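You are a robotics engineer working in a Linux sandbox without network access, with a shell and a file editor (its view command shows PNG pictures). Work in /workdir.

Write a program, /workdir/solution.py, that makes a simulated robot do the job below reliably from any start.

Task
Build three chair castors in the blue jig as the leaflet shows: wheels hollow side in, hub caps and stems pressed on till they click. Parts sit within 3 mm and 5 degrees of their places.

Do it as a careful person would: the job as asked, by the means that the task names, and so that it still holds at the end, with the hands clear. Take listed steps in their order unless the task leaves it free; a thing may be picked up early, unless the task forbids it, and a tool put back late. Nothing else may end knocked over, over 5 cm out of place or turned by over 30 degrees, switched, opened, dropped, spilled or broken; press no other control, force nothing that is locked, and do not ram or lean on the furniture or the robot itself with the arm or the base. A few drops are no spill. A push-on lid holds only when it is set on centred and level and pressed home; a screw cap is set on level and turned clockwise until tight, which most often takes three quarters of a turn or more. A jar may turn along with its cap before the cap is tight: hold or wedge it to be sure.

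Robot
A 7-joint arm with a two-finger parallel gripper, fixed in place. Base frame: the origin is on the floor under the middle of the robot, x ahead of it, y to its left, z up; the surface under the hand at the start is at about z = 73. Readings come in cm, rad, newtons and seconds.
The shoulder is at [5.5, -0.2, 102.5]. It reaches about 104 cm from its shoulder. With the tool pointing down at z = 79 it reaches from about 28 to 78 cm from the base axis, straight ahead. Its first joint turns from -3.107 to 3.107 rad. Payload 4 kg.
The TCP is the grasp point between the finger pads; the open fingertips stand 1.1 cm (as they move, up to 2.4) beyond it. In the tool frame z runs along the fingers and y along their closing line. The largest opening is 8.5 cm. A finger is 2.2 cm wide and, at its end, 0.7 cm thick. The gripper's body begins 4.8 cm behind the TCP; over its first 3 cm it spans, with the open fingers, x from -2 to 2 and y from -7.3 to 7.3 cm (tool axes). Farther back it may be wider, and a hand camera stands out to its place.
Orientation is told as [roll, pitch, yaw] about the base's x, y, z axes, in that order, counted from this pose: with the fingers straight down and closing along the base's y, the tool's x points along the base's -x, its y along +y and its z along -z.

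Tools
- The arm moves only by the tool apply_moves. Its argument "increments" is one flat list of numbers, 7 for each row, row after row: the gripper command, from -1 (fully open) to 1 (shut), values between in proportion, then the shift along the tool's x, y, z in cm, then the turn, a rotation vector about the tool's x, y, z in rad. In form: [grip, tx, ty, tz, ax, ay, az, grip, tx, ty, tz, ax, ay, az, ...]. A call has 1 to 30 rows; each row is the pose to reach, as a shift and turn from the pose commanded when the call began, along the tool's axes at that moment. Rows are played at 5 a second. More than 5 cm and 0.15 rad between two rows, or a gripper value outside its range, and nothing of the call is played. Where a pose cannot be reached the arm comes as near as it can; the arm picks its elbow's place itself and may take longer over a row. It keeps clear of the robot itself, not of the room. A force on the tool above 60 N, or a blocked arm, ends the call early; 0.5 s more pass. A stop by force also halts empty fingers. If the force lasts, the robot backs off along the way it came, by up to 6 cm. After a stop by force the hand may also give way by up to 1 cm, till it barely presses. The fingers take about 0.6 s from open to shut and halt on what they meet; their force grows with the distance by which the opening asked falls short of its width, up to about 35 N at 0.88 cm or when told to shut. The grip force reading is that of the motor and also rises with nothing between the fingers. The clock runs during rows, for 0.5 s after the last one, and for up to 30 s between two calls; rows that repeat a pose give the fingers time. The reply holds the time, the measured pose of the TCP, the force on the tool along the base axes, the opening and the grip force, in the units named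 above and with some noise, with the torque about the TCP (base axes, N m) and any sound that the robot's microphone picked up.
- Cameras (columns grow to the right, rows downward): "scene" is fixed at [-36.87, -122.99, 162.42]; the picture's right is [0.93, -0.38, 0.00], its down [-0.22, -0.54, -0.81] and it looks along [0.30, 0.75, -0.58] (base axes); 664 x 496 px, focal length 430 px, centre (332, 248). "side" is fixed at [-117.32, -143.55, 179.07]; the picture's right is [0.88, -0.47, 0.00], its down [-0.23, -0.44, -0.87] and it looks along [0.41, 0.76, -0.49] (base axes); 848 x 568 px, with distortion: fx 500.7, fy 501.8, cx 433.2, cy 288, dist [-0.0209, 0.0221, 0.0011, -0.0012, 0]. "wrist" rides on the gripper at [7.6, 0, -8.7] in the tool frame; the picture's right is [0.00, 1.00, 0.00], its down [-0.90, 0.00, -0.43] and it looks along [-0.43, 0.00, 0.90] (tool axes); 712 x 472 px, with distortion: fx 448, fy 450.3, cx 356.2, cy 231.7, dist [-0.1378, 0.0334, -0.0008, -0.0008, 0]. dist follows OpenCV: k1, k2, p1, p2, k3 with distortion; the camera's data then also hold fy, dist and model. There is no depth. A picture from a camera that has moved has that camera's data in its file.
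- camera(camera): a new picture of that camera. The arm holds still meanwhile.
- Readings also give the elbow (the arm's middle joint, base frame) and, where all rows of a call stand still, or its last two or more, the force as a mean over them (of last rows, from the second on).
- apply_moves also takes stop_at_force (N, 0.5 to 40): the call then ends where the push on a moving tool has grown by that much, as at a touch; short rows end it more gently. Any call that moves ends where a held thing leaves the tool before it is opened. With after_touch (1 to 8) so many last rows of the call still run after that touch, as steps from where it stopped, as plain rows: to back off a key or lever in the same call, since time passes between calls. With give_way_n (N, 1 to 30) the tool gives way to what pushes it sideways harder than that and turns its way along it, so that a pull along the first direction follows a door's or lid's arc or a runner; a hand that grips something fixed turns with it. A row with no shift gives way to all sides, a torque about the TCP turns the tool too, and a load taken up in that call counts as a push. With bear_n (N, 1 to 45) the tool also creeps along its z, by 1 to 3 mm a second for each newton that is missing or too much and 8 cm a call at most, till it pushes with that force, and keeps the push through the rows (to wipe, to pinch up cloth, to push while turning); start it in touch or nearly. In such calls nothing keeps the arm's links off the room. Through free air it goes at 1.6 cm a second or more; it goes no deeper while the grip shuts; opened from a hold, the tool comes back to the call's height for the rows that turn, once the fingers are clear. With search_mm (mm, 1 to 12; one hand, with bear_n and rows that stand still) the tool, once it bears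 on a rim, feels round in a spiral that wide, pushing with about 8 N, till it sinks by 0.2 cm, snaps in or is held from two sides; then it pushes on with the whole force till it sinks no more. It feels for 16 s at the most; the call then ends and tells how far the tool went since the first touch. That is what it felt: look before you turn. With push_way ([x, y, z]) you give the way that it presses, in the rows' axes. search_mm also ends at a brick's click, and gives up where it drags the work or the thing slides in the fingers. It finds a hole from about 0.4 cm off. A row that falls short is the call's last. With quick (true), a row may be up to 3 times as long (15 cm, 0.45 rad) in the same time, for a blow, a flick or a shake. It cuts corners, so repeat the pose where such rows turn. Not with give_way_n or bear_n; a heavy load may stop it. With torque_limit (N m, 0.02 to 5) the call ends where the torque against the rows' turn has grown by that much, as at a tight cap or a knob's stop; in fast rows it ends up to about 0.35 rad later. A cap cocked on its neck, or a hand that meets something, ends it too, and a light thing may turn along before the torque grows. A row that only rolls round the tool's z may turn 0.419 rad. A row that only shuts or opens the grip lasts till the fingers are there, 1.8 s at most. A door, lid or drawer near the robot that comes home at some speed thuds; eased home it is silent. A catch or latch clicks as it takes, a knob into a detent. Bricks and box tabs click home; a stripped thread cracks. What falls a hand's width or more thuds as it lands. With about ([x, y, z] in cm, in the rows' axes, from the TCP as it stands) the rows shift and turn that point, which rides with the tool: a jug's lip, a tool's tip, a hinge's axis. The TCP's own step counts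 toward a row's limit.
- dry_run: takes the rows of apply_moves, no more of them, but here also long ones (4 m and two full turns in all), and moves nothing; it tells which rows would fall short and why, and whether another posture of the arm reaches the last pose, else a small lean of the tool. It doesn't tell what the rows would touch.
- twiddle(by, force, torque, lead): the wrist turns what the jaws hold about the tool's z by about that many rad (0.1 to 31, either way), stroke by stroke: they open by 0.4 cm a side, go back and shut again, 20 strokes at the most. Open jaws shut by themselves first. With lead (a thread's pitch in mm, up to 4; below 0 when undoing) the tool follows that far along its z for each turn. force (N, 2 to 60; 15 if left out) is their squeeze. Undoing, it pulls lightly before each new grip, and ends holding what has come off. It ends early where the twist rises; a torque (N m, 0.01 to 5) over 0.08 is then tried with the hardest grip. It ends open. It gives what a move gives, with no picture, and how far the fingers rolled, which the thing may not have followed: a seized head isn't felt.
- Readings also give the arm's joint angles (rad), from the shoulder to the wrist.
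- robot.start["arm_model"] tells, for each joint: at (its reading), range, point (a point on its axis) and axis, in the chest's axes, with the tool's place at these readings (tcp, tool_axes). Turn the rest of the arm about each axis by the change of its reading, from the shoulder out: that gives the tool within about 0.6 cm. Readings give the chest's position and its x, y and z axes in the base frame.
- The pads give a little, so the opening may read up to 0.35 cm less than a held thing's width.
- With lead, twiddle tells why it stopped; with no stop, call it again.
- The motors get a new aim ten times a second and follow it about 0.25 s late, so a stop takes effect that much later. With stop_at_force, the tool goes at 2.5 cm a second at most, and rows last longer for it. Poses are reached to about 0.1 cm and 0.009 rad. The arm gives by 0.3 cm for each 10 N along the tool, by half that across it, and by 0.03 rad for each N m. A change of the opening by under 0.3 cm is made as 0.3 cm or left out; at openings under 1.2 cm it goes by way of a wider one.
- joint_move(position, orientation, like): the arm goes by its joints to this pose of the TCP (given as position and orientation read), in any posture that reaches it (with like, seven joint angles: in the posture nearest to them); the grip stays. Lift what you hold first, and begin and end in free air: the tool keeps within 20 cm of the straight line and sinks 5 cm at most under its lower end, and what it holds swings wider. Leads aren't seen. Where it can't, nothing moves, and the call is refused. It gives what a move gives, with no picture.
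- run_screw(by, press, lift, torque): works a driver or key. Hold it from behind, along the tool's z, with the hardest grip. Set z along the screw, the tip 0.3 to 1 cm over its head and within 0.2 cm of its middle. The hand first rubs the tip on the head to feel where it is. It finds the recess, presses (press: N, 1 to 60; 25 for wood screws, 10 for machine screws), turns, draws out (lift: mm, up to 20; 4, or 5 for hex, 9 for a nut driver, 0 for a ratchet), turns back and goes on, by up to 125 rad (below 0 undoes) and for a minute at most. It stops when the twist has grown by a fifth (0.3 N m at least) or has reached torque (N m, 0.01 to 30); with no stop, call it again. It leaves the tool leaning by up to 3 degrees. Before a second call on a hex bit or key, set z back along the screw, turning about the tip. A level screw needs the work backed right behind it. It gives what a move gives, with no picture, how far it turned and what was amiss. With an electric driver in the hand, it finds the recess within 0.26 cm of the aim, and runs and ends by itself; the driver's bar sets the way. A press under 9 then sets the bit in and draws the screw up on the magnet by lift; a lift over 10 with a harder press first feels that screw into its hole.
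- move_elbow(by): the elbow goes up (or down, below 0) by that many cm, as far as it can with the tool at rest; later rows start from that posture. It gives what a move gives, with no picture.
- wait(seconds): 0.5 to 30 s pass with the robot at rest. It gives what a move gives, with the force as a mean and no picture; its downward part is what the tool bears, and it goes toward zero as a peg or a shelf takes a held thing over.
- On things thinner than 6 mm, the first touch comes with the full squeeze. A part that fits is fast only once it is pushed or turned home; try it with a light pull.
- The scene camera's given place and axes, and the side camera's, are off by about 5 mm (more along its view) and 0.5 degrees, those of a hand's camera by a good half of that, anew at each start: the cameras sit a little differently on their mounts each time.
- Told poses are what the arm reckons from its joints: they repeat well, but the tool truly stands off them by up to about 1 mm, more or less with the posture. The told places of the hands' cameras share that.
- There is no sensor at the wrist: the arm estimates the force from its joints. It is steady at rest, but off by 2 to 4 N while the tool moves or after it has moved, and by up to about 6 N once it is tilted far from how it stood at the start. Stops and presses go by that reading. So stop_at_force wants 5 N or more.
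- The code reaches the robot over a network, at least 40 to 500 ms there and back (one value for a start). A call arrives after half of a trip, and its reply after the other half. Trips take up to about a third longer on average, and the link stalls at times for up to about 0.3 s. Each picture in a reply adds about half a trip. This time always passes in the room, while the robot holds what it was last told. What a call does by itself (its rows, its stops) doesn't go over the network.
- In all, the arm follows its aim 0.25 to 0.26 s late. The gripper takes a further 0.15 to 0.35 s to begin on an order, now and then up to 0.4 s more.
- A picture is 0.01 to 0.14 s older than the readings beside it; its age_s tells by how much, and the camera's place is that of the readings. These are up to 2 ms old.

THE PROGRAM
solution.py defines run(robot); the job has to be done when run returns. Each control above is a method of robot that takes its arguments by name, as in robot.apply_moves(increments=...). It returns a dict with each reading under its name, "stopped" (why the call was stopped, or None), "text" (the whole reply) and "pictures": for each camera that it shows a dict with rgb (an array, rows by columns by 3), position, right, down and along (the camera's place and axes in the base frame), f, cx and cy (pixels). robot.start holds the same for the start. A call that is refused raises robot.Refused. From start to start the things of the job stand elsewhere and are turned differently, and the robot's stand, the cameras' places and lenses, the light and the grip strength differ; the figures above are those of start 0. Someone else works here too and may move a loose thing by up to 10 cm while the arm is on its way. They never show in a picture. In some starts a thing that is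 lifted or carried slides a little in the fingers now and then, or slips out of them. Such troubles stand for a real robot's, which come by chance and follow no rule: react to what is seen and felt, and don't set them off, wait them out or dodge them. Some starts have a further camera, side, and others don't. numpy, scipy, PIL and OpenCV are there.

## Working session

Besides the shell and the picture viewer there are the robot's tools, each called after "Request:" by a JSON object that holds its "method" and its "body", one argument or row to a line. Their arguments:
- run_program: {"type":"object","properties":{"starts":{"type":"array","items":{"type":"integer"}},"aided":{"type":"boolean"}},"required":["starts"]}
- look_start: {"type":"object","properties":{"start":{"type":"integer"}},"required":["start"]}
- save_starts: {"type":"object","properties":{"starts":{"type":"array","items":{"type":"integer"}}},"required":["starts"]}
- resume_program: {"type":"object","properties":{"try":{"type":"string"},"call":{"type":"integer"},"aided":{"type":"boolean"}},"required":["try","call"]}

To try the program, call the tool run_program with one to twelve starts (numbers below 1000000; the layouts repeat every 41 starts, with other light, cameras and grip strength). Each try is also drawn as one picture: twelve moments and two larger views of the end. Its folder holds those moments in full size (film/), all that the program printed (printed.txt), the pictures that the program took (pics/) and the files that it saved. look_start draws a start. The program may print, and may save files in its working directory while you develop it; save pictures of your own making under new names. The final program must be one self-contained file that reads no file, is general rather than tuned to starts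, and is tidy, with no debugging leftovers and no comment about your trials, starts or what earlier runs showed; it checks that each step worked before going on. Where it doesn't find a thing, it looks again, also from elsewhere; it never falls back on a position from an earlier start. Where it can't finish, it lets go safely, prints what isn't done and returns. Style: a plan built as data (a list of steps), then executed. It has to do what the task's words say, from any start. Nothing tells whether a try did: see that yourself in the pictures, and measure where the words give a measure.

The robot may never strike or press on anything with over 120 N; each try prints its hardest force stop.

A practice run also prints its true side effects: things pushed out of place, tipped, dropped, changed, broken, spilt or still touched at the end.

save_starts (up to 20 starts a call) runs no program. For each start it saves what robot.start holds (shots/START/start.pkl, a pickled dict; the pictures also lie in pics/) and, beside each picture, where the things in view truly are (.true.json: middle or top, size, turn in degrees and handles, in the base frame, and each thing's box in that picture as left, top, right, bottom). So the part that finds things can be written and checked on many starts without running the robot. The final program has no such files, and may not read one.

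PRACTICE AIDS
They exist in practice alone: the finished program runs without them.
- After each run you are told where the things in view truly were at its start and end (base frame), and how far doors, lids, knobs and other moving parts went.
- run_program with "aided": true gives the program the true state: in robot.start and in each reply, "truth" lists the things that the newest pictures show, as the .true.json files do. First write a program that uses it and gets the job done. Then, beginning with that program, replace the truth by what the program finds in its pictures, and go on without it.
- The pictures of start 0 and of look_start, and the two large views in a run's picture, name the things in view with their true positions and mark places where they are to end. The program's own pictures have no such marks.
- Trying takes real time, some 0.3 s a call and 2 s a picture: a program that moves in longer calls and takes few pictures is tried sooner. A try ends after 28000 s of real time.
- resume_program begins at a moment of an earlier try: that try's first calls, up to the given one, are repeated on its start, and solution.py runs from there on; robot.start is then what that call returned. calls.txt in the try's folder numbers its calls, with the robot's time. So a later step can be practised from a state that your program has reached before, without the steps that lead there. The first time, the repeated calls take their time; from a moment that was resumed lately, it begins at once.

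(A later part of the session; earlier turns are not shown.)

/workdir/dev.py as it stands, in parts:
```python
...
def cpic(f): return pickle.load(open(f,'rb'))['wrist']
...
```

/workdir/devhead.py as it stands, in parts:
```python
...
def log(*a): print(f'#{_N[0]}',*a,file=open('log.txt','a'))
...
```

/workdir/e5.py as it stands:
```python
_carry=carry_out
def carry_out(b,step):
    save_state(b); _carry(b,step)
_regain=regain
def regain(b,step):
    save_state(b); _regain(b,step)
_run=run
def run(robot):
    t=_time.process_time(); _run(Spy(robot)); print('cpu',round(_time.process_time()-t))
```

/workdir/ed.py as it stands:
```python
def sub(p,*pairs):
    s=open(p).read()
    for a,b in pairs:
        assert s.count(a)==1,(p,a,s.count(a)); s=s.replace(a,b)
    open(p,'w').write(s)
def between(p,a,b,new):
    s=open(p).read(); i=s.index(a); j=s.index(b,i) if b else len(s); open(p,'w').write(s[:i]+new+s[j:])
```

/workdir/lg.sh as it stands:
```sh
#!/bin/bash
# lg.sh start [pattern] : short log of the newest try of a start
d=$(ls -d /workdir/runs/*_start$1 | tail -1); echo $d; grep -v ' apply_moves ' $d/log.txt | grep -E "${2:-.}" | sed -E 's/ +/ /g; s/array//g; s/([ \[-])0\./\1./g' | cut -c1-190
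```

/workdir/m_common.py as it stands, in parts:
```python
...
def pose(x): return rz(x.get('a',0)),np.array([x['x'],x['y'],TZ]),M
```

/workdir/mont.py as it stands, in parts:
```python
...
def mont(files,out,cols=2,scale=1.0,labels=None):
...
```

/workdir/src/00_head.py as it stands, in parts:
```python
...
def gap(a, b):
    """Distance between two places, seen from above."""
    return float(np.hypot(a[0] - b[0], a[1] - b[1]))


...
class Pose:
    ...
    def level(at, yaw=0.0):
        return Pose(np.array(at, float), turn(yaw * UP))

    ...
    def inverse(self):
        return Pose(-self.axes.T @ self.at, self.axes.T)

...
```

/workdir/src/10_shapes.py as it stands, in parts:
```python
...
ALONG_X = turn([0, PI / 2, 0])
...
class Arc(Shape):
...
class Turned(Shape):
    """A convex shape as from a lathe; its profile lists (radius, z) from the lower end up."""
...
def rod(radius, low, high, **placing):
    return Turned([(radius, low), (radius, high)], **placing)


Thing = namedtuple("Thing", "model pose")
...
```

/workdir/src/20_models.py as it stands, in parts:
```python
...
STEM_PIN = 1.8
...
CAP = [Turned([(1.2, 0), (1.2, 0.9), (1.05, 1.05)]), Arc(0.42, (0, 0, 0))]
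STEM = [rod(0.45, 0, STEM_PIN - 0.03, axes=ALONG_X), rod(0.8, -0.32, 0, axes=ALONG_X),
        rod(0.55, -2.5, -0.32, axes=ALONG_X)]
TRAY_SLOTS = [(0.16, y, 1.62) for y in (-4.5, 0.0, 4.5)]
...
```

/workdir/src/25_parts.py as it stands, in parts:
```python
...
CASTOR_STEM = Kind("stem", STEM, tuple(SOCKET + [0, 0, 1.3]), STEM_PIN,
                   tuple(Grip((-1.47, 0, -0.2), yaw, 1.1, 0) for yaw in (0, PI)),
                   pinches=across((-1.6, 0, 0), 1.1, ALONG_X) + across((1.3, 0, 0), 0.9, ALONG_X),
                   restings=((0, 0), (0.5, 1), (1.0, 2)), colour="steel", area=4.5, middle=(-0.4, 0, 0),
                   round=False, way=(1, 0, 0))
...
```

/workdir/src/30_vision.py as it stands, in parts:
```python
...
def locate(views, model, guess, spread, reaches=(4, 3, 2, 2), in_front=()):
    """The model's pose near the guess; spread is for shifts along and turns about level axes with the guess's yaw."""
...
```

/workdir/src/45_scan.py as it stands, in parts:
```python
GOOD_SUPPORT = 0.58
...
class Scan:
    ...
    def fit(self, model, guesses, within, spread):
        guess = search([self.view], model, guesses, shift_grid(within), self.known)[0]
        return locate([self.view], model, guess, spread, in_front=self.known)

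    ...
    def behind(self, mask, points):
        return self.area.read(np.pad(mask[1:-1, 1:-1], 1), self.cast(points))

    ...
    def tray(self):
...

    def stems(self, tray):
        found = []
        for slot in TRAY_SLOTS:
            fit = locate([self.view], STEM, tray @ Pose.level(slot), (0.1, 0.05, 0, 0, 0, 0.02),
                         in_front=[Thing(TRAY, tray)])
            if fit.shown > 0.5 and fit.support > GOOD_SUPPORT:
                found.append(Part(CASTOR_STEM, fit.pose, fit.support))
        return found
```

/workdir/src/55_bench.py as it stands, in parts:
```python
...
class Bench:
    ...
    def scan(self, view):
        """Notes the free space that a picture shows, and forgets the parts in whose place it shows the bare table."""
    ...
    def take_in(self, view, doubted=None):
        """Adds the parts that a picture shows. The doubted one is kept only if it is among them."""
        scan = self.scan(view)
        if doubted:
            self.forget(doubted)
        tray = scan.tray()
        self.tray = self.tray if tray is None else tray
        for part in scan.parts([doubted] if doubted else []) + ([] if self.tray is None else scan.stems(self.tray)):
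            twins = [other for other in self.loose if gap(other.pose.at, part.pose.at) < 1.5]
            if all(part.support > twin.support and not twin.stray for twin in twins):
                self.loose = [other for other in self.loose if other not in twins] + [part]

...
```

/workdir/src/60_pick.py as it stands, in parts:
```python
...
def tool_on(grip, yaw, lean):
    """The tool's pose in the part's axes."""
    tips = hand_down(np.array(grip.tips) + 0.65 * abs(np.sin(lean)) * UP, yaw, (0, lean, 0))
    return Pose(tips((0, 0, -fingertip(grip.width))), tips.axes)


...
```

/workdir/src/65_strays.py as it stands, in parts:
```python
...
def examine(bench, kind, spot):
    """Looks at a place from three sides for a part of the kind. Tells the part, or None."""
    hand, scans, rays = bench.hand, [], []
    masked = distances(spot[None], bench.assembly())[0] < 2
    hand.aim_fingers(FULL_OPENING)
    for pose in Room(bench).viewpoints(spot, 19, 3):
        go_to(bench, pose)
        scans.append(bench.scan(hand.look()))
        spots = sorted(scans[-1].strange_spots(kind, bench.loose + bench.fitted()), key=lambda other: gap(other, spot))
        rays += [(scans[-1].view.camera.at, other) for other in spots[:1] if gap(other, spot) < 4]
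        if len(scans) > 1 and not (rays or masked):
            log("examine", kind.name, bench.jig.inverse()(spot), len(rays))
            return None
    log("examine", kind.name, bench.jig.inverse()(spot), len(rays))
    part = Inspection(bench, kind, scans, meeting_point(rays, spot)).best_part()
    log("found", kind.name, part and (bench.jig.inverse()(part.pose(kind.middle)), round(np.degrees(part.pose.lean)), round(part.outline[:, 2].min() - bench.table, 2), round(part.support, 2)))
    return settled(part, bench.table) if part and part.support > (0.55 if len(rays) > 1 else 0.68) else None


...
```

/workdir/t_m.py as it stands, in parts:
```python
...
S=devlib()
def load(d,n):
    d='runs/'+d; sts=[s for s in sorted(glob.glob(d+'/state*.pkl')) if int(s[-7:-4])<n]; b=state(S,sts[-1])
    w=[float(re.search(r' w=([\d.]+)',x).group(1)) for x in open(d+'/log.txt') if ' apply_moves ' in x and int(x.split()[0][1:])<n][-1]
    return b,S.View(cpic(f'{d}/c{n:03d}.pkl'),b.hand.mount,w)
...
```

View /workdir/v/a.png

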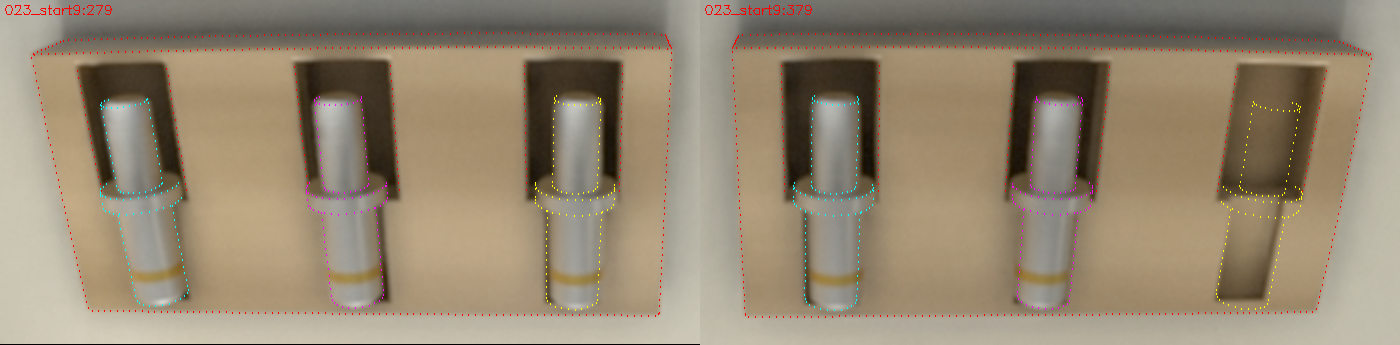

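```bash
cd /workdir; python - <<'E'
import sys; sys.path.insert(0,'/workdir')
from t_m import *
ims=[]
for d,n,box in [('023_start9',369,(300,180,420,360)),('023_start1',256,(300,180,420,360)),('023_start3',265,(300,180,420,360)),('023_start10',325,(300,180,420,360)),('023_start9',366,(300,190,420,370)),('023_start9',503,(300,190,420,370))]:
    im=cpic(f'runs/{d}/c{n:03d}.pkl')['rgb'][box[1]:box[3],box[0]:box[2],::-1]
    ims.append(cv2.resize(im,None,fx=3.2,fy=3.2,interpolation=cv2.INTER_CUBIC))
mont.mont(ims,'v/a.png',3,1)
E
grep -rh -m1 -A8 'castor stem' shots/0/pics/*.true.json | head -20 | cut -c1-300
```

```text
grep: shots/0/pics/*.true.json: No such file or directory
```

View /workdir/v/a.png

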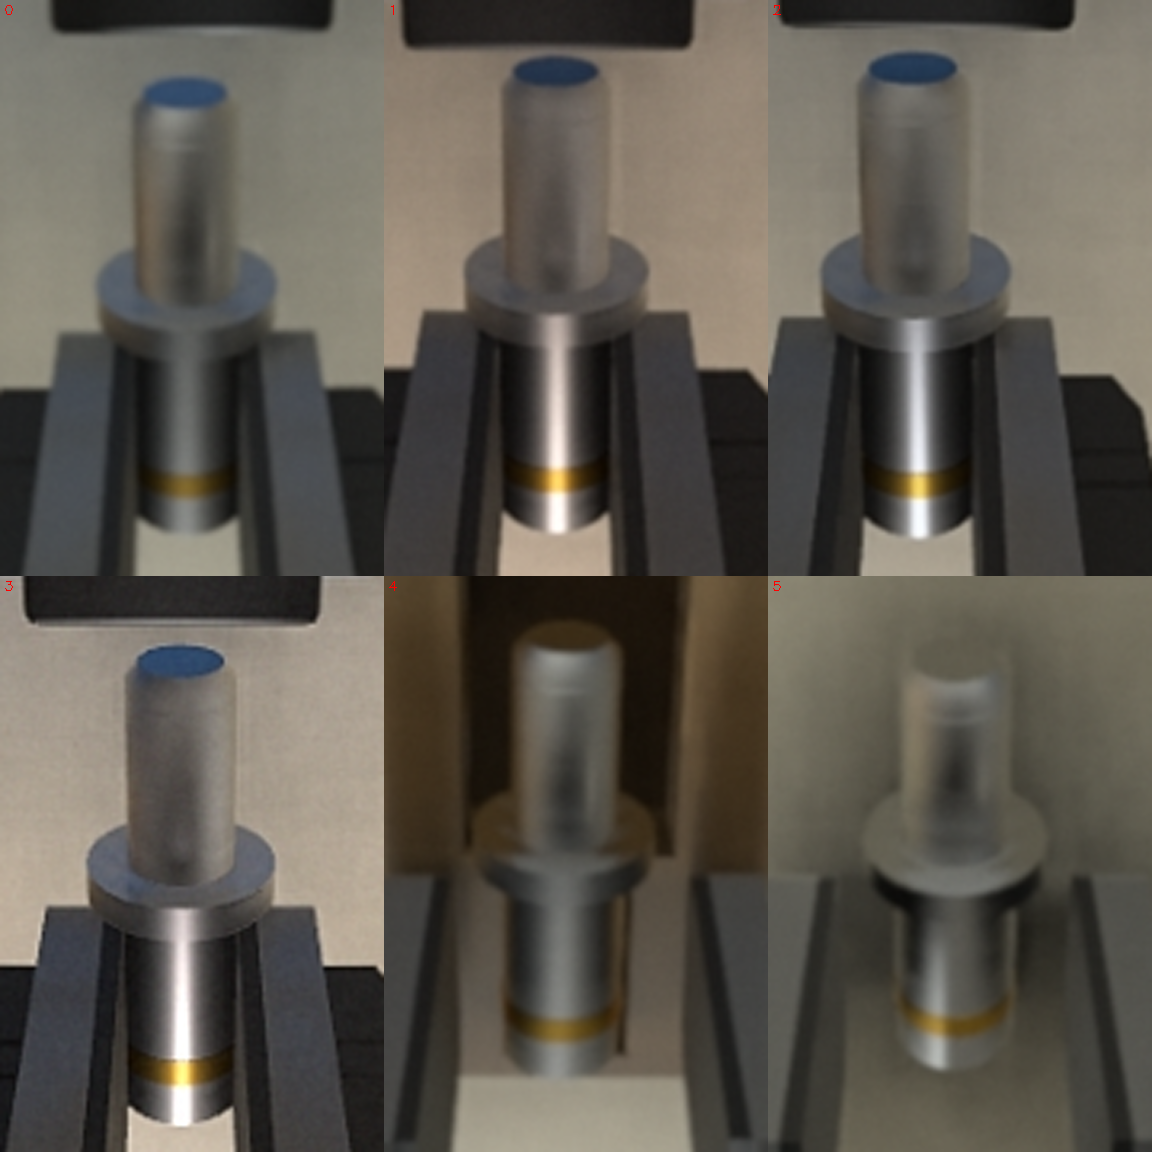

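```bash
cd /workdir; cat > t_st3.py <<'E'
from t_m import *
import os
from scipy.optimize import least_squares
samples=[]
for d in sorted(glob.glob('runs/0[12]*_start*')):
    r=d[5:]
    if int(r[:3])<17 or not os.path.exists(d+'/log.txt') or not glob.glob(d+'/state*.pkl'): continue
    on=False
    for l in open(d+'/log.txt'):
        w=l.split()
        if len(w)<2 or w[0][0]!='#': continue
        n=int(w[0][1:])
        if w[1]=='above': on=w[2]=='stem' and w[7]=='0' and w[8]!='[]'
        if w[1]=='MISHAP': on=False
        if on and w[1] in('down','held','above'):
            try: b,v=load(r,n)
            except Exception: continue
            if w[1]=='held':
                on=False; samples.append(('held',v,v.tool@S.tool_on(S.CASTOR_STEM.grips[0],0,0).inverse(),[]))
            else:
                g=min((b.tray@S.Pose.level(s) for s in S.TRAY_SLOTS),key=lambda p:S.gap(p.at,v.tool.at))
                samples.append((w[1],v,g,[S.Thing(S.TRAY,b.tray)]))
print(len(samples))
def model(p,ring=True):
    r1,L,dr,dz,rc,t,rs,ls,a,b=p; A=dict(axes=S.ALONG_X)
    return [S.Turned([(r1,0),(r1,L-dz),(r1-dr,L)],**A),S.rod(rc,-t,0,**A),S.rod(rs,-ls,-t,**A)]+([S.Arc(rs+.005,(-x,0,0),S.ALONG_X) for x in (a,b)] if ring else [])
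def score(m,sub=1,spread=(0.1,0.05,0.02,0.0,0.005,0.02)):
    out={}
    for k,v,g,fr in samples[::sub]:
        f=S.locate([v],m,g,spread,in_front=fr); out.setdefault(k,[]).append([f.support,*g.inverse()(f.pose.at)])
    return {k:np.array(x) for k,x in out.items()}
def show(m,**k):
    for kk,x in score(m,**k).items(): print('  ',kk,x.mean(0),x.std(0),'min',x[:,0].min().round(2))
if __name__=='__main__':
    show(S.STEM)
    p=np.array([.45,1.8,.09,.12,.8,.3,.55,2.5,1.93,2.13])
    f=lambda p:np.mean([x[:,0].mean()*(2 if k=='held' else 1) for k,x in score(model(p),2).items()])
    best=f(p)
    for step in (.04,.02,.01):
      for rep in range(2 if step>.03 else 1):
        for i in range(len(p)):
            for s in (step,-step):
                q=p.copy(); q[i]+=s; v=f(q)
                if v>best+.001: p,best=q,v; break
        print(step,p,best,flush=True)
    show(model(p)); show(model(p),spread=(.3,.05,.3,.0,.1,.02))
E
python t_st3.py
```

```text
103
   above [ 0.712 -0.006 -0.008 -0.   ] [0.065 0.023 0.059 0.001] min 0.46
   down [ 0.662 -0.025 -0.017  0.001] [0.127 0.027 0.064 0.001] min 0.33
   held [0.168 0.05  0.018 0.002] [0.047 0.037 0.025 0.001] min 0.1
0.04 [0.45 1.84 0.09 0.12 0.8  0.3  0.59 2.46 1.93 2.13] 0.640951938388948
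0.04 [0.45 1.8  0.09 0.12 0.8  0.34 0.59 2.46 1.93 2.13] 0.6571492829174572
0.02 [0.45 1.8  0.11 0.14 0.8  0.34 0.59 2.46 1.93 2.13] 0.6631873083657464
0.01 [0.45 1.8  0.1  0.14 0.8  0.34 0.59 2.46 1.93 2.13] 0.6658292473769594
   above [ 0.748 -0.004 -0.01   0.001] [0.072 0.024 0.057 0.001] min 0.44
   down [ 0.755 -0.021 -0.021  0.003] [0.064 0.029 0.068 0.002] min 0.51
   held [0.23  0.001 0.008 0.   ] [0.037 0.024 0.02  0.001] min 0.16
   above [ 0.755  0.002 -0.01   0.016] [0.079 0.027 0.058 0.057] min 0.39
   down [ 0.751 -0.001 -0.021  0.031] [0.064 0.035 0.068 0.039] min 0.51
   held [0.226 0.028 0.009 0.077] [0.046 0.045 0.022 0.068] min 0.13
```

```bash
cd /workdir; sed -i 's/grips\[0\],0,0)/grips[0],S.PI,0)/' t_st3.py; python t_st3.py
```

```text
103
   above [ 0.712 -0.006 -0.008 -0.   ] [0.065 0.023 0.059 0.001] min 0.46
   down [ 0.662 -0.025 -0.017  0.001] [0.127 0.027 0.064 0.001] min 0.33
   held [ 0.765 -0.009  0.004 -0.003] [0.053 0.032 0.006 0.002] min 0.63
0.04 [0.45 1.8  0.13 0.12 0.8  0.3  0.59 2.46 1.93 2.17] 1.0442227026864779
0.04 [0.45 1.8  0.13 0.12 0.8  0.34 0.59 2.42 1.97 2.13] 1.081310342509065
0.02 [0.45 1.8  0.11 0.14 0.8  0.34 0.57 2.44 1.97 2.11] 1.1179465817939203
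0.01 [0.45 1.8  0.11 0.14 0.8  0.33 0.57 2.43 1.96 2.11] 1.124269468507992
   above [ 0.744 -0.005 -0.005  0.001] [0.084 0.023 0.053 0.001] min 0.41
   down [ 0.794 -0.023 -0.021  0.003] [0.092 0.029 0.071 0.003] min 0.46
   held [ 0.883 -0.     0.004  0.001] [0.06  0.032 0.006 0.005] min 0.69
   above [ 0.758 -0.011 -0.005  0.01 ] [0.077 0.028 0.052 0.042] min 0.44
   down [ 0.808  0.011 -0.022  0.058] [0.086 0.031 0.071 0.034] min 0.44
   held [ 0.892 -0.007  0.004 -0.005] [0.028 0.04  0.006 0.039] min 0.81
```

```bash
cd /workdir; cat ed.py; python - <<'E'
import re,glob,numpy as np
np.set_printoptions(precision=3,suppress=True,linewidth=170)
R={}
for d in sorted(glob.glob('runs/0[12]*_start*')):
    if int(d[5:8])<17: continue
    k=None
    for l in open(d+'/log.txt'):
        m=re.match(r'#\d+ above (.*?) of',l)
        if m: k=m.group(1)
        if 'MISHAP' in l: k=None
        if ' held ' in l[:12] and k:
            x=[float(v) for v in re.findall(r'-?\d+\.\d*(?:e-?\d+)?',l.split('held')[1])]
            R.setdefault(k,[]).append(x); k=None
for k,x in R.items():
    x=np.array(x); w=x[:,13]>x[:,6]+.08
    print(k,len(x),'wins',w.sum(),'firm',x[:,6].mean().round(2),x[:,6].min(),'loose',x[:,13].mean().round(2),np.median(x[:,7:12],0),x[w][:,[7,9,11,6,13]][:4].tolist() if k!='stem' else '')
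E
```

```text
def sub(p,*pairs):
    s=open(p).read()
    for a,b in pairs:
        assert s.count(a)==1,(p,a,s.count(a)); s=s.replace(a,b)
    open(p,'w').write(s)
def between(p,a,b,new):
    s=open(p).read(); i=s.index(a); j=s.index(b,i) if b else len(s); open(p,'w').write(s[:i]+new+s[j:])
axle 46 wins 0 firm 0.86 0.66 loose 0.85 [ 0.005 -0.003 -0.006 -0.001 -0.005] []
lower wheel 43 wins 2 firm 0.78 0.31 loose 0.8 [-0.009 -0.004  0.029  0.    -0.001] [[-0.074, 0.039, -0.013, 0.76, 0.94], [-0.075, 0.524, -0.001, 0.31, 0.84]]
body 44 wins 6 firm 0.68 0.16 loose 0.71 [ 0.025 -0.002 -0.028  0.002 -0.002] [[0.066, -0.068, -0.022, 0.41, 0.53], [-0.004, -0.126, -0.018, 0.62, 0.72], [0.167, 0.055, 0.003, 0.34, 0.69], [-0.004, 0.033, -0.035, 0.67, 0.77]]
upper wheel 35 wins 3 firm 0.68 0.52 loose 0.69 [-0.058 -0.004  0.051 -0.002  0.012] [[-0.127, 0.112, 0.01, 0.55, 0.7], [0.013, 0.018, 0.033, 0.52, 0.65], [-0.005, -0.057, 0.027, 0.58, 0.66]]
hub cap 35 wins 4 firm 0.86 0.68 loose 0.88 [-0.063 -0.005  0.074  0.    -0.012] [[-0.077, 0.155, -0.013, 0.8, 0.9], [-0.06, 0.108, -0.001, 0.79, 0.89], [-0.097, 0.128, -0.021, 0.68, 0.81], [-0.098, 0.108, 0.006, 0.83, 0.91]]
stem 33 wins 19 firm 0.74 0.64 loose 0.82 [-0.034 -0.004  0.113  0.     0.013] 
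```

```bash
cd /workdir; python - <<'E'
from ed import *
between('src/20_models.py','STEM = [','TRAY_SLOTS','''STEM = [Turned([(0.45, 0), (0.45, STEM_PIN - 0.14), (0.34, STEM_PIN)], axes=ALONG_X), rod(0.8, -0.33, 0, axes=ALONG_X),
        rod(0.56, -2.44, -0.33, axes=ALONG_X), Arc(0.575, (-1.96, 0, 0), ALONG_X), Arc(0.575, (-2.11, 0, 0), ALONG_X)]

''')
sub('src/45_scan.py',('''    def stems(self, tray):
        found = []''','''    def stems(self, tray):
        """The stems in the tray's slots. Steel mirrors the wood at its edges, so its colour has to tell."""
        found, spine = [], [(x, 0, 0) for x in np.arange(-1.5, 1.5, 0.1)]'''),
('''            if fit.shown > 0.5 and fit.support > GOOD_SUPPORT:
''','''            if fit.shown > 0.5 and fit.support > 0.3 and self.behind(self.is_wood, fit.pose(spine)).mean() < 0.4:
'''))
E
python t_ex.py 023_start9:295,302,316,339,346,362,394,418,439,499
```

```text
023_start9 295 stem 2 -> ((([-11.798, -4.535, 0.529]), 0, (0.93), 0.62),) 33s | w0.9 lean 0 side -0.00 cost 7.37 3s
023_start9 302 stem 1 -> ((([-11.151, -4.525, 0.669]), 14, (0.83), 0.49),) 35s
023_start9 316 stem 3 -> ((([-9.4 , -4.644, 0.629]), 1, (1.02), 0.43),) 47s
023_start9 339 stem 3 -> ((([-8.862, -4.142, 2.179]), 19, (2.28), 0.38),) 35s
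023_start9 346 stem 1 -> ((([-11.314, -4.524, 0.554]), 3, (0.94), 0.48),) 39s
023_start9 362 stem 2 -> ((([-8.646, -4.019, 3.606]), 32, (3.25), 0.34),) 42s
023_start9 394 stem 3 -> ((([-11.325, 4.441, 0.592]), 4, (0.97), 0.57),) 48s | w1.1 lean 0 side 0.00 cost 3.09 1s
023_start9 418 stem 2 -> ((([-13.385, 4.708, 0.4 ]), 42, (-0.18), 0.37),) 59s
023_start9 439 stem 3 -> ((([-9.624, 3.84 , 4.21 ]), 28, (3.95), 0.4),) 33s
023_start9 499 stem 3 -> ((([-12.059, 17.304, -0.389]), 7, (0.02), 0.7),) 4s | w0.9 lean 0 side -0.00 cost 0.07 0s
```

```bash
cd /workdir; python - <<'E'
from ed import *
sub('src/45_scan.py',('''        found, spine = [], [(x, 0, 0) for x in np.arange(-1.5, 1.5, 0.1)]
        for slot in TRAY_SLOTS:''','''        found, spine = [], [(x, 0, 0) for x in np.arange(-1.5, 1.5, 0.1)]
        for slot in () if tray is None else TRAY_SLOTS:'''))
sub('src/55_bench.py',('''([] if self.tray is None else scan.stems(self.tray))''','''scan.stems(self.tray)'''))
sub('src/65_strays.py',('''        spots = sorted(scans[-1].strange''','''        for part in scans[-1].stems(bench.tray) if kind is CASTOR_STEM else ():
            if part.support > GOOD_SUPPORT and all(gap(part.pose.at, other.pose.at) > 1.5 for other in bench.loose):
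                return part
        spots = sorted(scans[-1].strange'''))
E
python build.py devhead.py e5.py
```

```text
2033 lines
```

Request:
{"method": "run_program", "body": {
  "starts": [41,43,45,48,52,53,54,55,56,57,59,60]
}}

```text
start 41: the program ran to its end; ended at 564 s after 299 calls; force stops 0; side effects: none; picture: runs/024_start41/film.png
truly, at the start (base frame, cm): 
truly, at the end (base frame, cm): axle pin middle [43.5, -22.0, 76.7], turned -75.0 degrees; castor wheel middle [43.5, -21.9, 75.1], turned -125.0 degrees; castor wheel middle [43.6, -21.9, 78.0], turned -35.0 degrees; castor body middle [42.1, -39.3, 76.6], turned -90.0 degrees; axle pin middle [43.5, -39.0, 76.7], turned -29.0 degrees; castor wheel middle [43.6, -30.5, 75.1], turned 172.0 degrees; castor wheel middle [43.6, -30.4, 78.0], turned -63.0 degrees; castor body middle [42.1, -30.8, 76.6], turned -90.0 degrees; axle pin middle [43.6, -30.4, 76.7], turned -78.0 degrees; castor wheel middle [43.6, -38.9, 75.1], turned -115.0 degrees; castor wheel middle [43.6, -39.0, 78.0], turned -75.0 degrees; castor body middle [42.1, -22.3, 76.6], turned -90.0 degrees; hub cap middle [43.5, -22.0, 79.5], turned 166.0 degrees; castor stem middle [37.9, -32.4, 76.6], turned -90.0 degrees; hub cap middle [43.6, -30.4, 79.5], turned 151.0 degrees; castor stem middle [37.9, -40.9, 76.6], turned -90.0 degrees
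All three castors are built.
cpu 37

start 43: the program ran to its end; ended at 729 s after 319 calls; force stops 0; side effects: none; picture: runs/024_start43/film.png
truly, at the start (base frame, cm): 
truly, at the end (base frame, cm): axle pin middle [23.4, -59.4, 76.7], turned 92.0 degrees; castor wheel middle [29.4, -53.4, 75.1], turned 32.0 degrees; castor wheel middle [29.4, -53.4, 78.0], turned -126.0 degrees; castor body middle [16.1, -64.7, 76.6], turned -135.0 degrees; axle pin middle [17.4, -65.5, 76.7], turned 169.0 degrees; castor wheel middle [17.4, -65.5, 75.1], turned 129.0 degrees; castor wheel middle [23.4, -59.4, 78.0], turned -131.0 degrees; castor body middle [22.2, -58.6, 76.6], turned -135.0 degrees; axle pin middle [29.4, -53.4, 76.7], turned 162.0 degrees; castor wheel middle [23.4, -59.4, 75.1], turned 12.0 degrees; castor wheel middle [17.4, -65.4, 78.0], turned -17.0 degrees; castor body middle [28.2, -52.6, 76.6], turned -134.0 degrees; hub cap middle [17.4, -65.5, 79.5], turned -100.0 degrees; castor stem middle [18.1, -56.7, 76.6], turned -135.0 degrees; hub cap middle [29.4, -53.4, 79.5], turned 11.0 degrees; castor stem middle [12.0, -62.8, 76.6], turned -135.0 degrees
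At the body of castor 1: the body is no longer between the fingers.
All three castors are built.
cpu 41

start 45: the program ran to its end; ended at 688 s after 315 calls; force stops 0; side effects: none; picture: runs/024_start45/film.png
truly, at the start (base frame, cm): 
truly, at the end (base frame, cm): axle pin middle [34.0, -48.8, 76.7], turned -11.0 degrees; castor wheel middle [28.0, -54.8, 75.1], turned -173.0 degrees; castor wheel middle [40.0, -42.8, 78.0], turned -158.0 degrees; castor body middle [26.8, -54.1, 76.6], turned -134.0 degrees; axle pin middle [40.0, -42.8, 76.7], turned 124.0 degrees; castor wheel middle [34.0, -48.8, 75.1], turned 31.0 degrees; castor wheel middle [28.0, -54.8, 78.0], turned -135.0 degrees; castor body middle [38.8, -42.0, 76.6], turned -134.0 degrees; axle pin middle [28.0, -54.8, 76.7], turned 168.0 degrees; castor wheel middle [40.0, -42.8, 75.1], turned 130.0 degrees; castor wheel middle [34.0, -48.8, 78.0], turned -93.0 degrees; castor body middle [32.8, -48.1, 76.6], turned -135.0 degrees; hub cap middle [28.0, -54.8, 79.5], turned -58.0 degrees; castor stem middle [34.7, -40.2, 76.6], turned -134.0 degrees; hub cap middle [34.0, -48.8, 79.5], turned -123.0 degrees; castor stem middle [28.7, -46.2, 76.6], turned -135.0 degrees
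All three castors are built.
cpu 38

start 48: the program ran to its end; ended at 746 s after 339 calls; force stops 0; side effects: none; picture: runs/024_start48/film.png
truly, at the start (base frame, cm): 
truly, at the end (base frame, cm): axle pin middle [58.5, -12.0, 76.7], turned 55.0 degrees; castor wheel middle [58.6, -20.4, 75.1], turned -2.0 degrees; castor wheel middle [58.6, -11.9, 78.0], turned -99.0 degrees; castor body middle [57.1, -12.3, 76.6], turned -90.0 degrees; axle pin middle [58.5, -20.5, 76.7], turned 36.0 degrees; castor wheel middle [58.6, -29.0, 75.1], turned 128.0 degrees; castor wheel middle [58.5, -20.4, 78.0], turned -60.0 degrees; castor body middle [57.1, -20.8, 76.6], turned -90.0 degrees; axle pin middle [58.5, -29.0, 76.7], turned 30.0 degrees; castor wheel middle [58.6, -12.0, 75.1], turned 105.0 degrees; castor wheel middle [58.5, -29.0, 78.0], turned -82.0 degrees; castor body middle [57.1, -29.3, 76.6], turned -90.0 degrees; hub cap middle [58.5, -12.0, 79.5], turned 73.0 degrees; castor stem middle [52.9, -13.9, 76.6], turned -90.0 degrees; hub cap middle [58.5, -20.5, 79.5], turned -17.0 degrees; castor stem middle [52.9, -30.9, 76.6], turned -90.0 degrees
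At the upper wheel of castor 2: the upper wheel slipped out.
All three castors are built.
cpu 45

start 52: the program ran to its end; ended at 691 s after 366 calls; force stops 0; side effects: none; picture: runs/024_start52/film.png
truly, at the start (base frame, cm): 
truly, at the end (base frame, cm): axle pin middle [48.6, -25.5, 76.7], turned -58.0 degrees; castor wheel middle [48.5, -17.0, 75.1], turned -144.0 degrees; castor wheel middle [48.5, -34.0, 78.0], turned -87.0 degrees; castor body middle [47.1, -34.3, 76.6], turned -90.0 degrees; axle pin middle [48.5, -34.0, 76.7], turned -16.0 degrees; castor wheel middle [48.6, -25.5, 75.1], turned -128.0 degrees; castor wheel middle [48.5, -25.5, 78.0], turned -76.0 degrees; castor body middle [47.1, -25.8, 76.6], turned -90.0 degrees; axle pin middle [48.5, -17.0, 76.7], turned -16.0 degrees; castor wheel middle [48.5, -34.0, 75.1], turned 25.0 degrees; castor wheel middle [48.6, -17.0, 78.0], turned -90.0 degrees; castor body middle [47.1, -17.3, 76.6], turned -90.0 degrees; hub cap middle [48.6, -25.5, 79.5], turned -22.0 degrees; castor stem middle [42.9, -27.5, 76.6], turned -90.0 degrees; hub cap middle [48.5, -17.0, 79.5], turned 68.0 degrees; castor stem middle [42.9, -35.9, 76.6], turned -90.0 degrees
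At the hub cap of castor 3: the hub cap does not go on.
All three castors are built.
cpu 44

start 53: the program ran to its end; ended at 667 s after 366 calls; force stops 0; side effects: none; picture: runs/024_start53/film.png
truly, at the start (base frame, cm): 
truly, at the end (base frame, cm): axle pin middle [31.5, -58.3, 76.7], turned -80.0 degrees; castor wheel middle [31.6, -58.3, 75.1], turned -131.0 degrees; castor wheel middle [37.6, -52.3, 78.0], turned -120.0 degrees; castor body middle [30.3, -57.6, 76.6], turned -135.0 degrees; axle pin middle [43.6, -46.3, 76.7], turned 101.0 degrees; castor wheel middle [43.6, -46.3, 75.1], turned -50.0 degrees; castor wheel middle [31.5, -58.3, 78.0], turned -117.0 degrees; castor body middle [36.3, -51.6, 76.6], turned -135.0 degrees; axle pin middle [37.5, -52.3, 76.7], turned 168.0 degrees; castor wheel middle [37.6, -52.3, 75.1], turned 63.0 degrees; castor wheel middle [43.6, -46.3, 78.0], turned 84.0 degrees; castor body middle [42.4, -45.5, 76.6], turned -135.0 degrees; hub cap middle [43.6, -46.3, 79.5], turned 102.0 degrees; castor stem middle [26.2, -55.7, 76.6], turned -135.0 degrees; hub cap middle [31.5, -58.3, 79.5], turned 121.0 degrees; castor stem middle [32.2, -49.7, 76.6], turned -135.0 degrees
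At the upper wheel of castor 1: the upper wheel is no longer between the fingers.
At the hub cap of castor 1: the hub cap did not click.
All three castors are built.
cpu 43

start 54: the program ran to its end; ended at 780 s after 334 calls; force stops 0; side effects: none; picture: runs/024_start54/film.png
truly, at the start (base frame, cm): 
truly, at the end (base frame, cm): axle pin middle [36.5, -46.3, 76.7], turned -54.0 degrees; castor wheel middle [30.5, -52.3, 75.1], turned 118.0 degrees; castor wheel middle [36.5, -46.3, 78.0], turned -127.0 degrees; castor body middle [35.3, -45.5, 76.6], turned -135.0 degrees; axle pin middle [30.5, -52.3, 76.7], turned 34.0 degrees; castor wheel middle [36.5, -46.3, 75.1], turned -61.0 degrees; castor wheel middle [30.5, -52.3, 78.0], turned -133.0 degrees; castor body middle [29.3, -51.6, 76.6], turned -135.0 degrees; axle pin middle [24.4, -58.3, 76.7], turned -135.0 degrees; castor wheel middle [24.5, -58.3, 75.1], turned -92.0 degrees; castor wheel middle [24.4, -58.3, 78.0], turned -119.0 degrees; castor body middle [23.2, -57.5, 76.6], turned -134.0 degrees; hub cap middle [36.5, -46.3, 79.5], turned 132.0 degrees; castor stem middle [25.2, -49.7, 76.6], turned -135.0 degrees; hub cap middle [24.4, -58.3, 79.5], turned 85.0 degrees; castor stem middle [31.2, -43.7, 76.6], turned -135.0 degrees
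At the body of castor 2: the body is no longer between the fingers.
All three castors are built.
cpu 52

start 55: the program ran to its end; ended at 1102 s after 509 calls; force stops 0; side effects: none; picture: runs/024_start55/film.png
truly, at the start (base frame, cm): 
truly, at the end (base frame, cm): axle pin middle [20.9, -54.8, 76.7], turned 25.0 degrees; castor wheel middle [32.9, -42.8, 75.1], turned -159.0 degrees; castor wheel middle [32.9, -42.8, 78.0], turned -135.0 degrees; castor body middle [25.7, -48.0, 76.6], turned -135.0 degrees; axle pin middle [26.9, -48.8, 76.7], turned 154.0 degrees; castor wheel middle [26.9, -48.8, 75.1], turned -83.0 degrees; castor wheel middle [20.9, -54.8, 78.0], turned -114.0 degrees; castor body middle [19.7, -54.0, 76.6], turned -134.0 degrees; axle pin middle [32.9, -42.8, 76.7], turned 22.0 degrees; castor wheel middle [20.9, -54.8, 75.1], turned 179.0 degrees; castor wheel middle [26.9, -48.7, 78.0], turned -124.0 degrees; castor body middle [31.7, -42.0, 76.6], turned -135.0 degrees; hub cap middle [20.9, -54.8, 79.5], turned -18.0 degrees; castor stem middle [27.6, -40.1, 76.6], turned -135.0 degrees; hub cap middle [32.9, -42.8, 79.5], turned -77.0 degrees; castor stem middle [15.5, -52.2, 76.6], turned -134.0 degrees
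At the hub cap of castor 2: the hub cap did not click.
At the hub cap of castor 2: the hub cap slipped out.
At the hub cap of castor 3: the hub cap slipped out.
At the hub cap of castor 3: the hub cap did not click.
At the hub cap of castor 3: the hub cap did not click.
All three castors are built.
cpu 77

start 56: the program ran to its end; ended at 617 s after 327 calls; force stops 0; side effects: none; picture: runs/024_start56/film.png
truly, at the start (base frame, cm): 
truly, at the end (base frame, cm): axle pin middle [48.5, -15.5, 76.7], turned 15.0 degrees; castor wheel middle [48.5, -15.5, 75.1], turned -151.0 degrees; castor wheel middle [48.6, -7.0, 78.0], turned -87.0 degrees; castor body middle [47.1, -7.3, 76.6], turned -90.0 degrees; axle pin middle [48.6, -7.0, 76.7], turned -57.0 degrees; castor wheel middle [48.6, -24.0, 75.1], turned -84.0 degrees; castor wheel middle [48.6, -23.9, 78.0], turned -113.0 degrees; castor body middle [47.1, -24.3, 76.6], turned -90.0 degrees; axle pin middle [48.6, -23.9, 76.7], turned 102.0 degrees; castor wheel middle [48.6, -7.0, 75.1], turned -21.0 degrees; castor wheel middle [48.6, -15.5, 78.0], turned -90.0 degrees; castor body middle [47.1, -15.8, 76.6], turned -90.0 degrees; hub cap middle [48.5, -15.5, 79.5], turned 140.0 degrees; castor stem middle [42.9, -8.9, 76.6], turned -90.0 degrees; hub cap middle [48.6, -7.0, 79.5], turned 95.0 degrees; castor stem middle [42.9, -17.4, 76.6], turned -90.0 degrees
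At the body of castor 2: the body slipped out.
All three castors are built.
cpu 48

start 57: the program ran to its end; ended at 601 s after 311 calls; force stops 0; side effects: none; picture: runs/024_start57/film.png
truly, at the start (base frame, cm): 
truly, at the end (base frame, cm): axle pin middle [58.5, -20.5, 76.7], turned 84.0 degrees; castor wheel middle [58.5, -20.5, 75.1], turned -75.0 degrees; castor wheel middle [58.6, -11.9, 78.0], turned 39.0 degrees; castor body middle [57.1, -29.3, 76.6], turned -90.0 degrees; axle pin middle [58.5, -12.0, 76.7], turned -28.0 degrees; castor wheel middle [58.5, -29.0, 75.1], turned -85.0 degrees; castor wheel middle [58.5, -20.5, 78.0], turned -72.0 degrees; castor body middle [57.1, -12.3, 76.6], turned -90.0 degrees; axle pin middle [58.6, -29.0, 76.7], turned 147.0 degrees; castor wheel middle [58.5, -12.0, 75.1], turned 102.0 degrees; castor wheel middle [58.6, -29.0, 78.0], turned -65.0 degrees; castor body middle [57.1, -20.8, 76.6], turned -90.0 degrees; hub cap middle [58.5, -20.5, 79.5], turned -11.0 degrees; castor stem middle [52.9, -13.9, 76.6], turned -90.0 degrees; hub cap middle [58.6, -29.0, 79.5], turned -33.0 degrees; castor stem middle [52.9, -30.9, 76.6], turned -90.0 degrees
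At the upper wheel of castor 1: the upper wheel is no longer between the fingers.
All three castors are built.
cpu 46

start 59: the program ran to its end; ended at 638 s after 306 calls; force stops 0; side effects: none; picture: runs/024_start59/film.png
truly, at the start (base frame, cm): 
truly, at the end (base frame, cm): axle pin middle [43.5, -30.5, 76.7], turned -137.0 degrees; castor wheel middle [43.5, -22.0, 75.1], turned -76.0 degrees; castor wheel middle [43.6, -21.9, 78.0], turned -59.0 degrees; castor body middle [42.1, -22.3, 76.6], turned -89.0 degrees; axle pin middle [43.5, -22.0, 76.7], turned 9.0 degrees; castor wheel middle [43.5, -39.0, 75.1], turned 36.0 degrees; castor wheel middle [43.6, -39.0, 78.0], turned -81.0 degrees; castor body middle [42.1, -30.8, 76.6], turned -90.0 degrees; axle pin middle [43.5, -39.0, 76.7], turned 74.0 degrees; castor wheel middle [43.5, -30.5, 75.1], turned 180.0 degrees; castor wheel middle [43.5, -30.5, 78.0], turned -64.0 degrees; castor body middle [42.1, -39.3, 76.6], turned -90.0 degrees; hub cap middle [43.5, -39.0, 79.5], turned 165.0 degrees; castor stem middle [37.9, -32.4, 76.6], turned -90.0 degrees; hub cap middle [43.5, -30.5, 79.5], turned -133.0 degrees; castor stem middle [37.9, -40.9, 76.6], turned -90.0 degrees
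All three castors are built.
cpu 44

start 60: the program ran to its end; ended at 633 s after 321 calls; force stops 0; side effects: none; picture: runs/024_start60/film.png
truly, at the start (base frame, cm): 
truly, at the end (base frame, cm): axle pin middle [29.4, -39.2, 76.7], turned -85.0 degrees; castor wheel middle [23.4, -45.3, 75.1], turned 50.0 degrees; castor wheel middle [17.4, -51.2, 78.0], turned -134.0 degrees; castor body middle [28.2, -38.5, 76.6], turned -135.0 degrees; axle pin middle [17.4, -51.3, 76.7], turned -55.0 degrees; castor wheel middle [29.4, -39.3, 75.1], turned 54.0 degrees; castor wheel middle [29.4, -39.2, 78.0], turned -117.0 degrees; castor body middle [22.2, -44.5, 76.6], turned -134.0 degrees; axle pin middle [23.4, -45.3, 76.7], turned -102.0 degrees; castor wheel middle [17.4, -51.3, 75.1], turned -122.0 degrees; castor wheel middle [23.4, -45.2, 78.0], turned -125.0 degrees; castor body middle [16.2, -50.5, 76.6], turned -134.0 degrees; hub cap middle [29.4, -39.2, 79.5], turned 89.0 degrees; castor stem middle [12.1, -48.7, 76.6], turned -134.0 degrees; hub cap middle [23.4, -45.3, 79.5], turned -88.0 degrees; castor stem middle [18.1, -42.7, 76.6], turned -134.0 degrees
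At the body of castor 2: the body is no longer between the fingers.
All three castors are built.
cpu 44
```

```bash
cd /workdir; for s in 52 53 55; do ./lg.sh $s | grep -v 'move_elbow\|cheapest\|TEXT' | awk '/above hub cap/{s=1} /above stem/{s=0} s{print}' | cut -c1-125 > /tmp/l$s.txt; done; grep -B9 -A4 MISHAP /tmp/l52.txt; echo; grep -B8 -A12 'did not click' /tmp/l53.txt; echo; grep -A200 'castor 2' /tmp/l55.txt | grep -v 'examine\| jig \|down'
```

```text
#265 enter 5 True [ .019 -.007 -.236] [.7 . 1.2]
#267 enter 6 True [ .089 -.043 -.236] [ 1.2 -.4 -.4]
#269 enter 7 True [ .009 .087 -.236] [.8 1.2 1.1]
#271 enter 8 True [ .059 -.037 -.216] [-.6 1.4 .6]
#273 enter 9 True [ .009 .015 -.226] [ . -.5 2.1]
#275 enter 10 True [ .079 -.025 -.236] [ . -.3 2.2]
#277 enter 11 True [ .009 -.036 -.216] [.3 .9 .1]
#279 enter 12 True [ .059 -.079 -.236] [. .2 2.4]
#281 enter 13 True [ .039 .011 -.216] [-.6 -.2 1. ]
#282 MISHAP the hub cap does not go on
#284 aside [ 5.947 19.975 1.663] 15 0
#303 examine hub cap [ 5.576 20.086 -.2 ] 3
#303 found hub cap (([ 5.312, 20.112, -.66 ]), 1, np.float64(0.03), .84)
#306 above hub cap of castor 3 2.4 0 (([-.046, -.014, . ]), .75)

#220 above hub cap of castor 1 2.4 0 (([.038, .054, . ]), .88)
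#222 down [.015 .038 . ] .83 1.0 [ .026 .087 -.004]
#223 shut 2.39 [ .048 .026 -.004]
#225 held [-.015 -.003 .004] [ . -.001 -. ] .89 | [-.048 -.003 .046] [-. -.011 . ] .88 |
#225 jig [-.018 .055 .025] .98 .34
#226 enter 0 False [-.019 -.031 -.579] [-.2 .2 .5]
#226 lower [-.019 -.031 .121] [-.2 .2 .5]
#239 press 13 [ .091 -.281 -.309] [-2.3 6.2 30.5]
#240 MISHAP the hub cap did not click
#242 aside [ -5.654 -23.302 1.417] 0 0
#262 examine hub cap [ -5.491 -23.35 -.2 ] 3
#262 found hub cap (([ -5.628, -23.24 , -.651]), 1, np.float64(0.03), .88)
#265 above hub cap of castor 1 2.4 0 (([-.006, .039, . ]), .87)
#267 down [.004 .028 . ] .89 1.0 [-.031 -.024 .023]
#268 shut 2.37 [-.048 -.043 .023]
#270 held [-.003 -.004 .006] [-. -.001 -. ] .93 | [-.032 -.005 .041] [-.001 -.013 . ] .90 |
#270 jig [-.007 .038 .012] .94 .51
#271 enter 0 False [-.054 -.02 -.585] [.2 .6 1.8]
#271 lower [-.054 -.02 .115] [.2 .6 1.8]
#278 press 8 snap [ .066 -.22 -.215] [-1.6 2.6 15.4]
#282 after [-.083 .015 -.05 ] [.001 .002 . ] .95 1.0

#222 above hub cap of castor 2 2.4 0 (([.042, .054, . ]), .87)
#225 shut 2.36 [-.041 .018 -.018]
#228 held [ .001 -.005 .006] [-. -.001 -. ] .97 | [-.036 -.005 .051] [-.001 -.016 -. ] .97 |
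#229 enter 0 False [-.044 -.001 -.539] [ .3 -.2 1.9]
#229 lower [-.044 -.001 .161] [ .3 -.2 1.9]
#241 press 13 [ .046 -.171 -.259] [-3.8 7.2 34. ]
#242 MISHAP the hub cap did not click
#244 aside [10.676 7.021 1.404] 0 0
#263 found hub cap (([10.845, 6.875, -.672]), 0, np.float64(0.02), .89)
#267 above hub cap of castor 2 2.4 0 (([-.02 , .043, . ]), .82)
#270 shut 2.4 [-.021 -.014 .037]
#271 MISHAP the hub cap slipped out
#286 found hub cap (([ 7.599, 4.045, -.632]), 180, np.float64(0.01), .96)
#290 above hub cap of castor 2 2.4 8 (([.03 , .029, . ]), .81)
#293 shut 2.36 [-.045 .043 .027]
#295 held [-.011 -.007 .003] [-. -. -.] .95 | [-.021 -.007 .014] [-. -.004 . ] .94 |
#296 enter 0 False [-.031 .052 -.584] [.6 .1 .5]
#296 lower [-.031 .052 .116] [.6 .1 .5]
#302 press 7 snap [-.061 -.138 -.264] [-2.4 1.8 15.5]
#306 after [-.02 .027 -.05 ] [-.002 .004 . ] .95 1.0
#306 turn 2.4 45 .01
#311 shut 2.36 [-.082 -.013 -.114]
#312 aside [11.841 3.858 1.267] 45 90
#314 MISHAP the hub cap slipped out
#329 found hub cap (([10.012, 12.02 , -.015]), 82, np.float64(-.07), .85)
#329 turn 2.4 30 -.0
#335 shut 2.36 [-.073 -.07 .009]
#336 aside [10.075 11.141 1.407] 23 29
#357 found hub cap (([10.671, 10.972, -.659]), 1, np.float64(0.03), .88)
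#360 above hub cap of castor 3 2.4 0 (([-.016, .043, . ]), .78)
#363 shut 2.4 [-.002 -.085 -.051]
#365 held [-.013 -.005 .012] [. .001 . ] .88 | [-.092 -.007 .122] [-.001 .001 -. ] .93 |
#366 enter 0 False [-.013 -.078 -.51 ] [-.8 .2 1.8]
#366 lower [-.013 -.078 .19 ] [-.8 .2 1.8]
#378 press 13 [ .127 -.218 -.27 ] [-5.4 5. 35.9]
#379 MISHAP the hub cap did not click
#381 aside [10.686 7.05 1.377] 0 0
#399 found hub cap (([10.725, 7.072, -.639]), 1, np.float64(0.05), .83)
#403 above hub cap of castor 3 2.4 0 (([-.016, .017, . ]), .78)
#406 shut 2.4 [-.021 .03 -.052]
#408 held [-.018 -.008 .004] [-. -.001 . ] .93 | [-.074 -.005 .07 ] [-.001 -.014 . ] .93 |
#409 enter 0 False [-.041 .05 -.546] [.5 .9 1.8]
#409 lower [-.041 .05 .154] [.5 .9 1.8]
#421 press 13 [ .109 -.12 -.236] [-3.3 7.7 37. ]
#422 MISHAP the hub cap did not click
#424 aside [10.705 7.042 1.368] 0 0
#443 found hub cap (([10.9 , 6.989, -.672]), 1, np.float64(0.01), .84)
#447 above hub cap of castor 3 2.4 0 (([-.025, .026, . ]), .82)
#450 shut 2.36 [ .063 .017 -.038]
#452 held [-.01 -.007 .012] [-. .001 . ] .87 | [-.055 -.006 .083] [-.001 .003 -. ] .92 |
#453 enter 0 False [-.011 .014 -.544] [.4 . 1. ]
#453 lower [-.011 .014 .156] [.4 . 1. ]
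#459 press 7 snap [ .049 -.136 -.234] [-1.5 2.2 15.2]
#463 after [ .01 .035 -.045] [ .001 .006 -. ] .95 1.0
```

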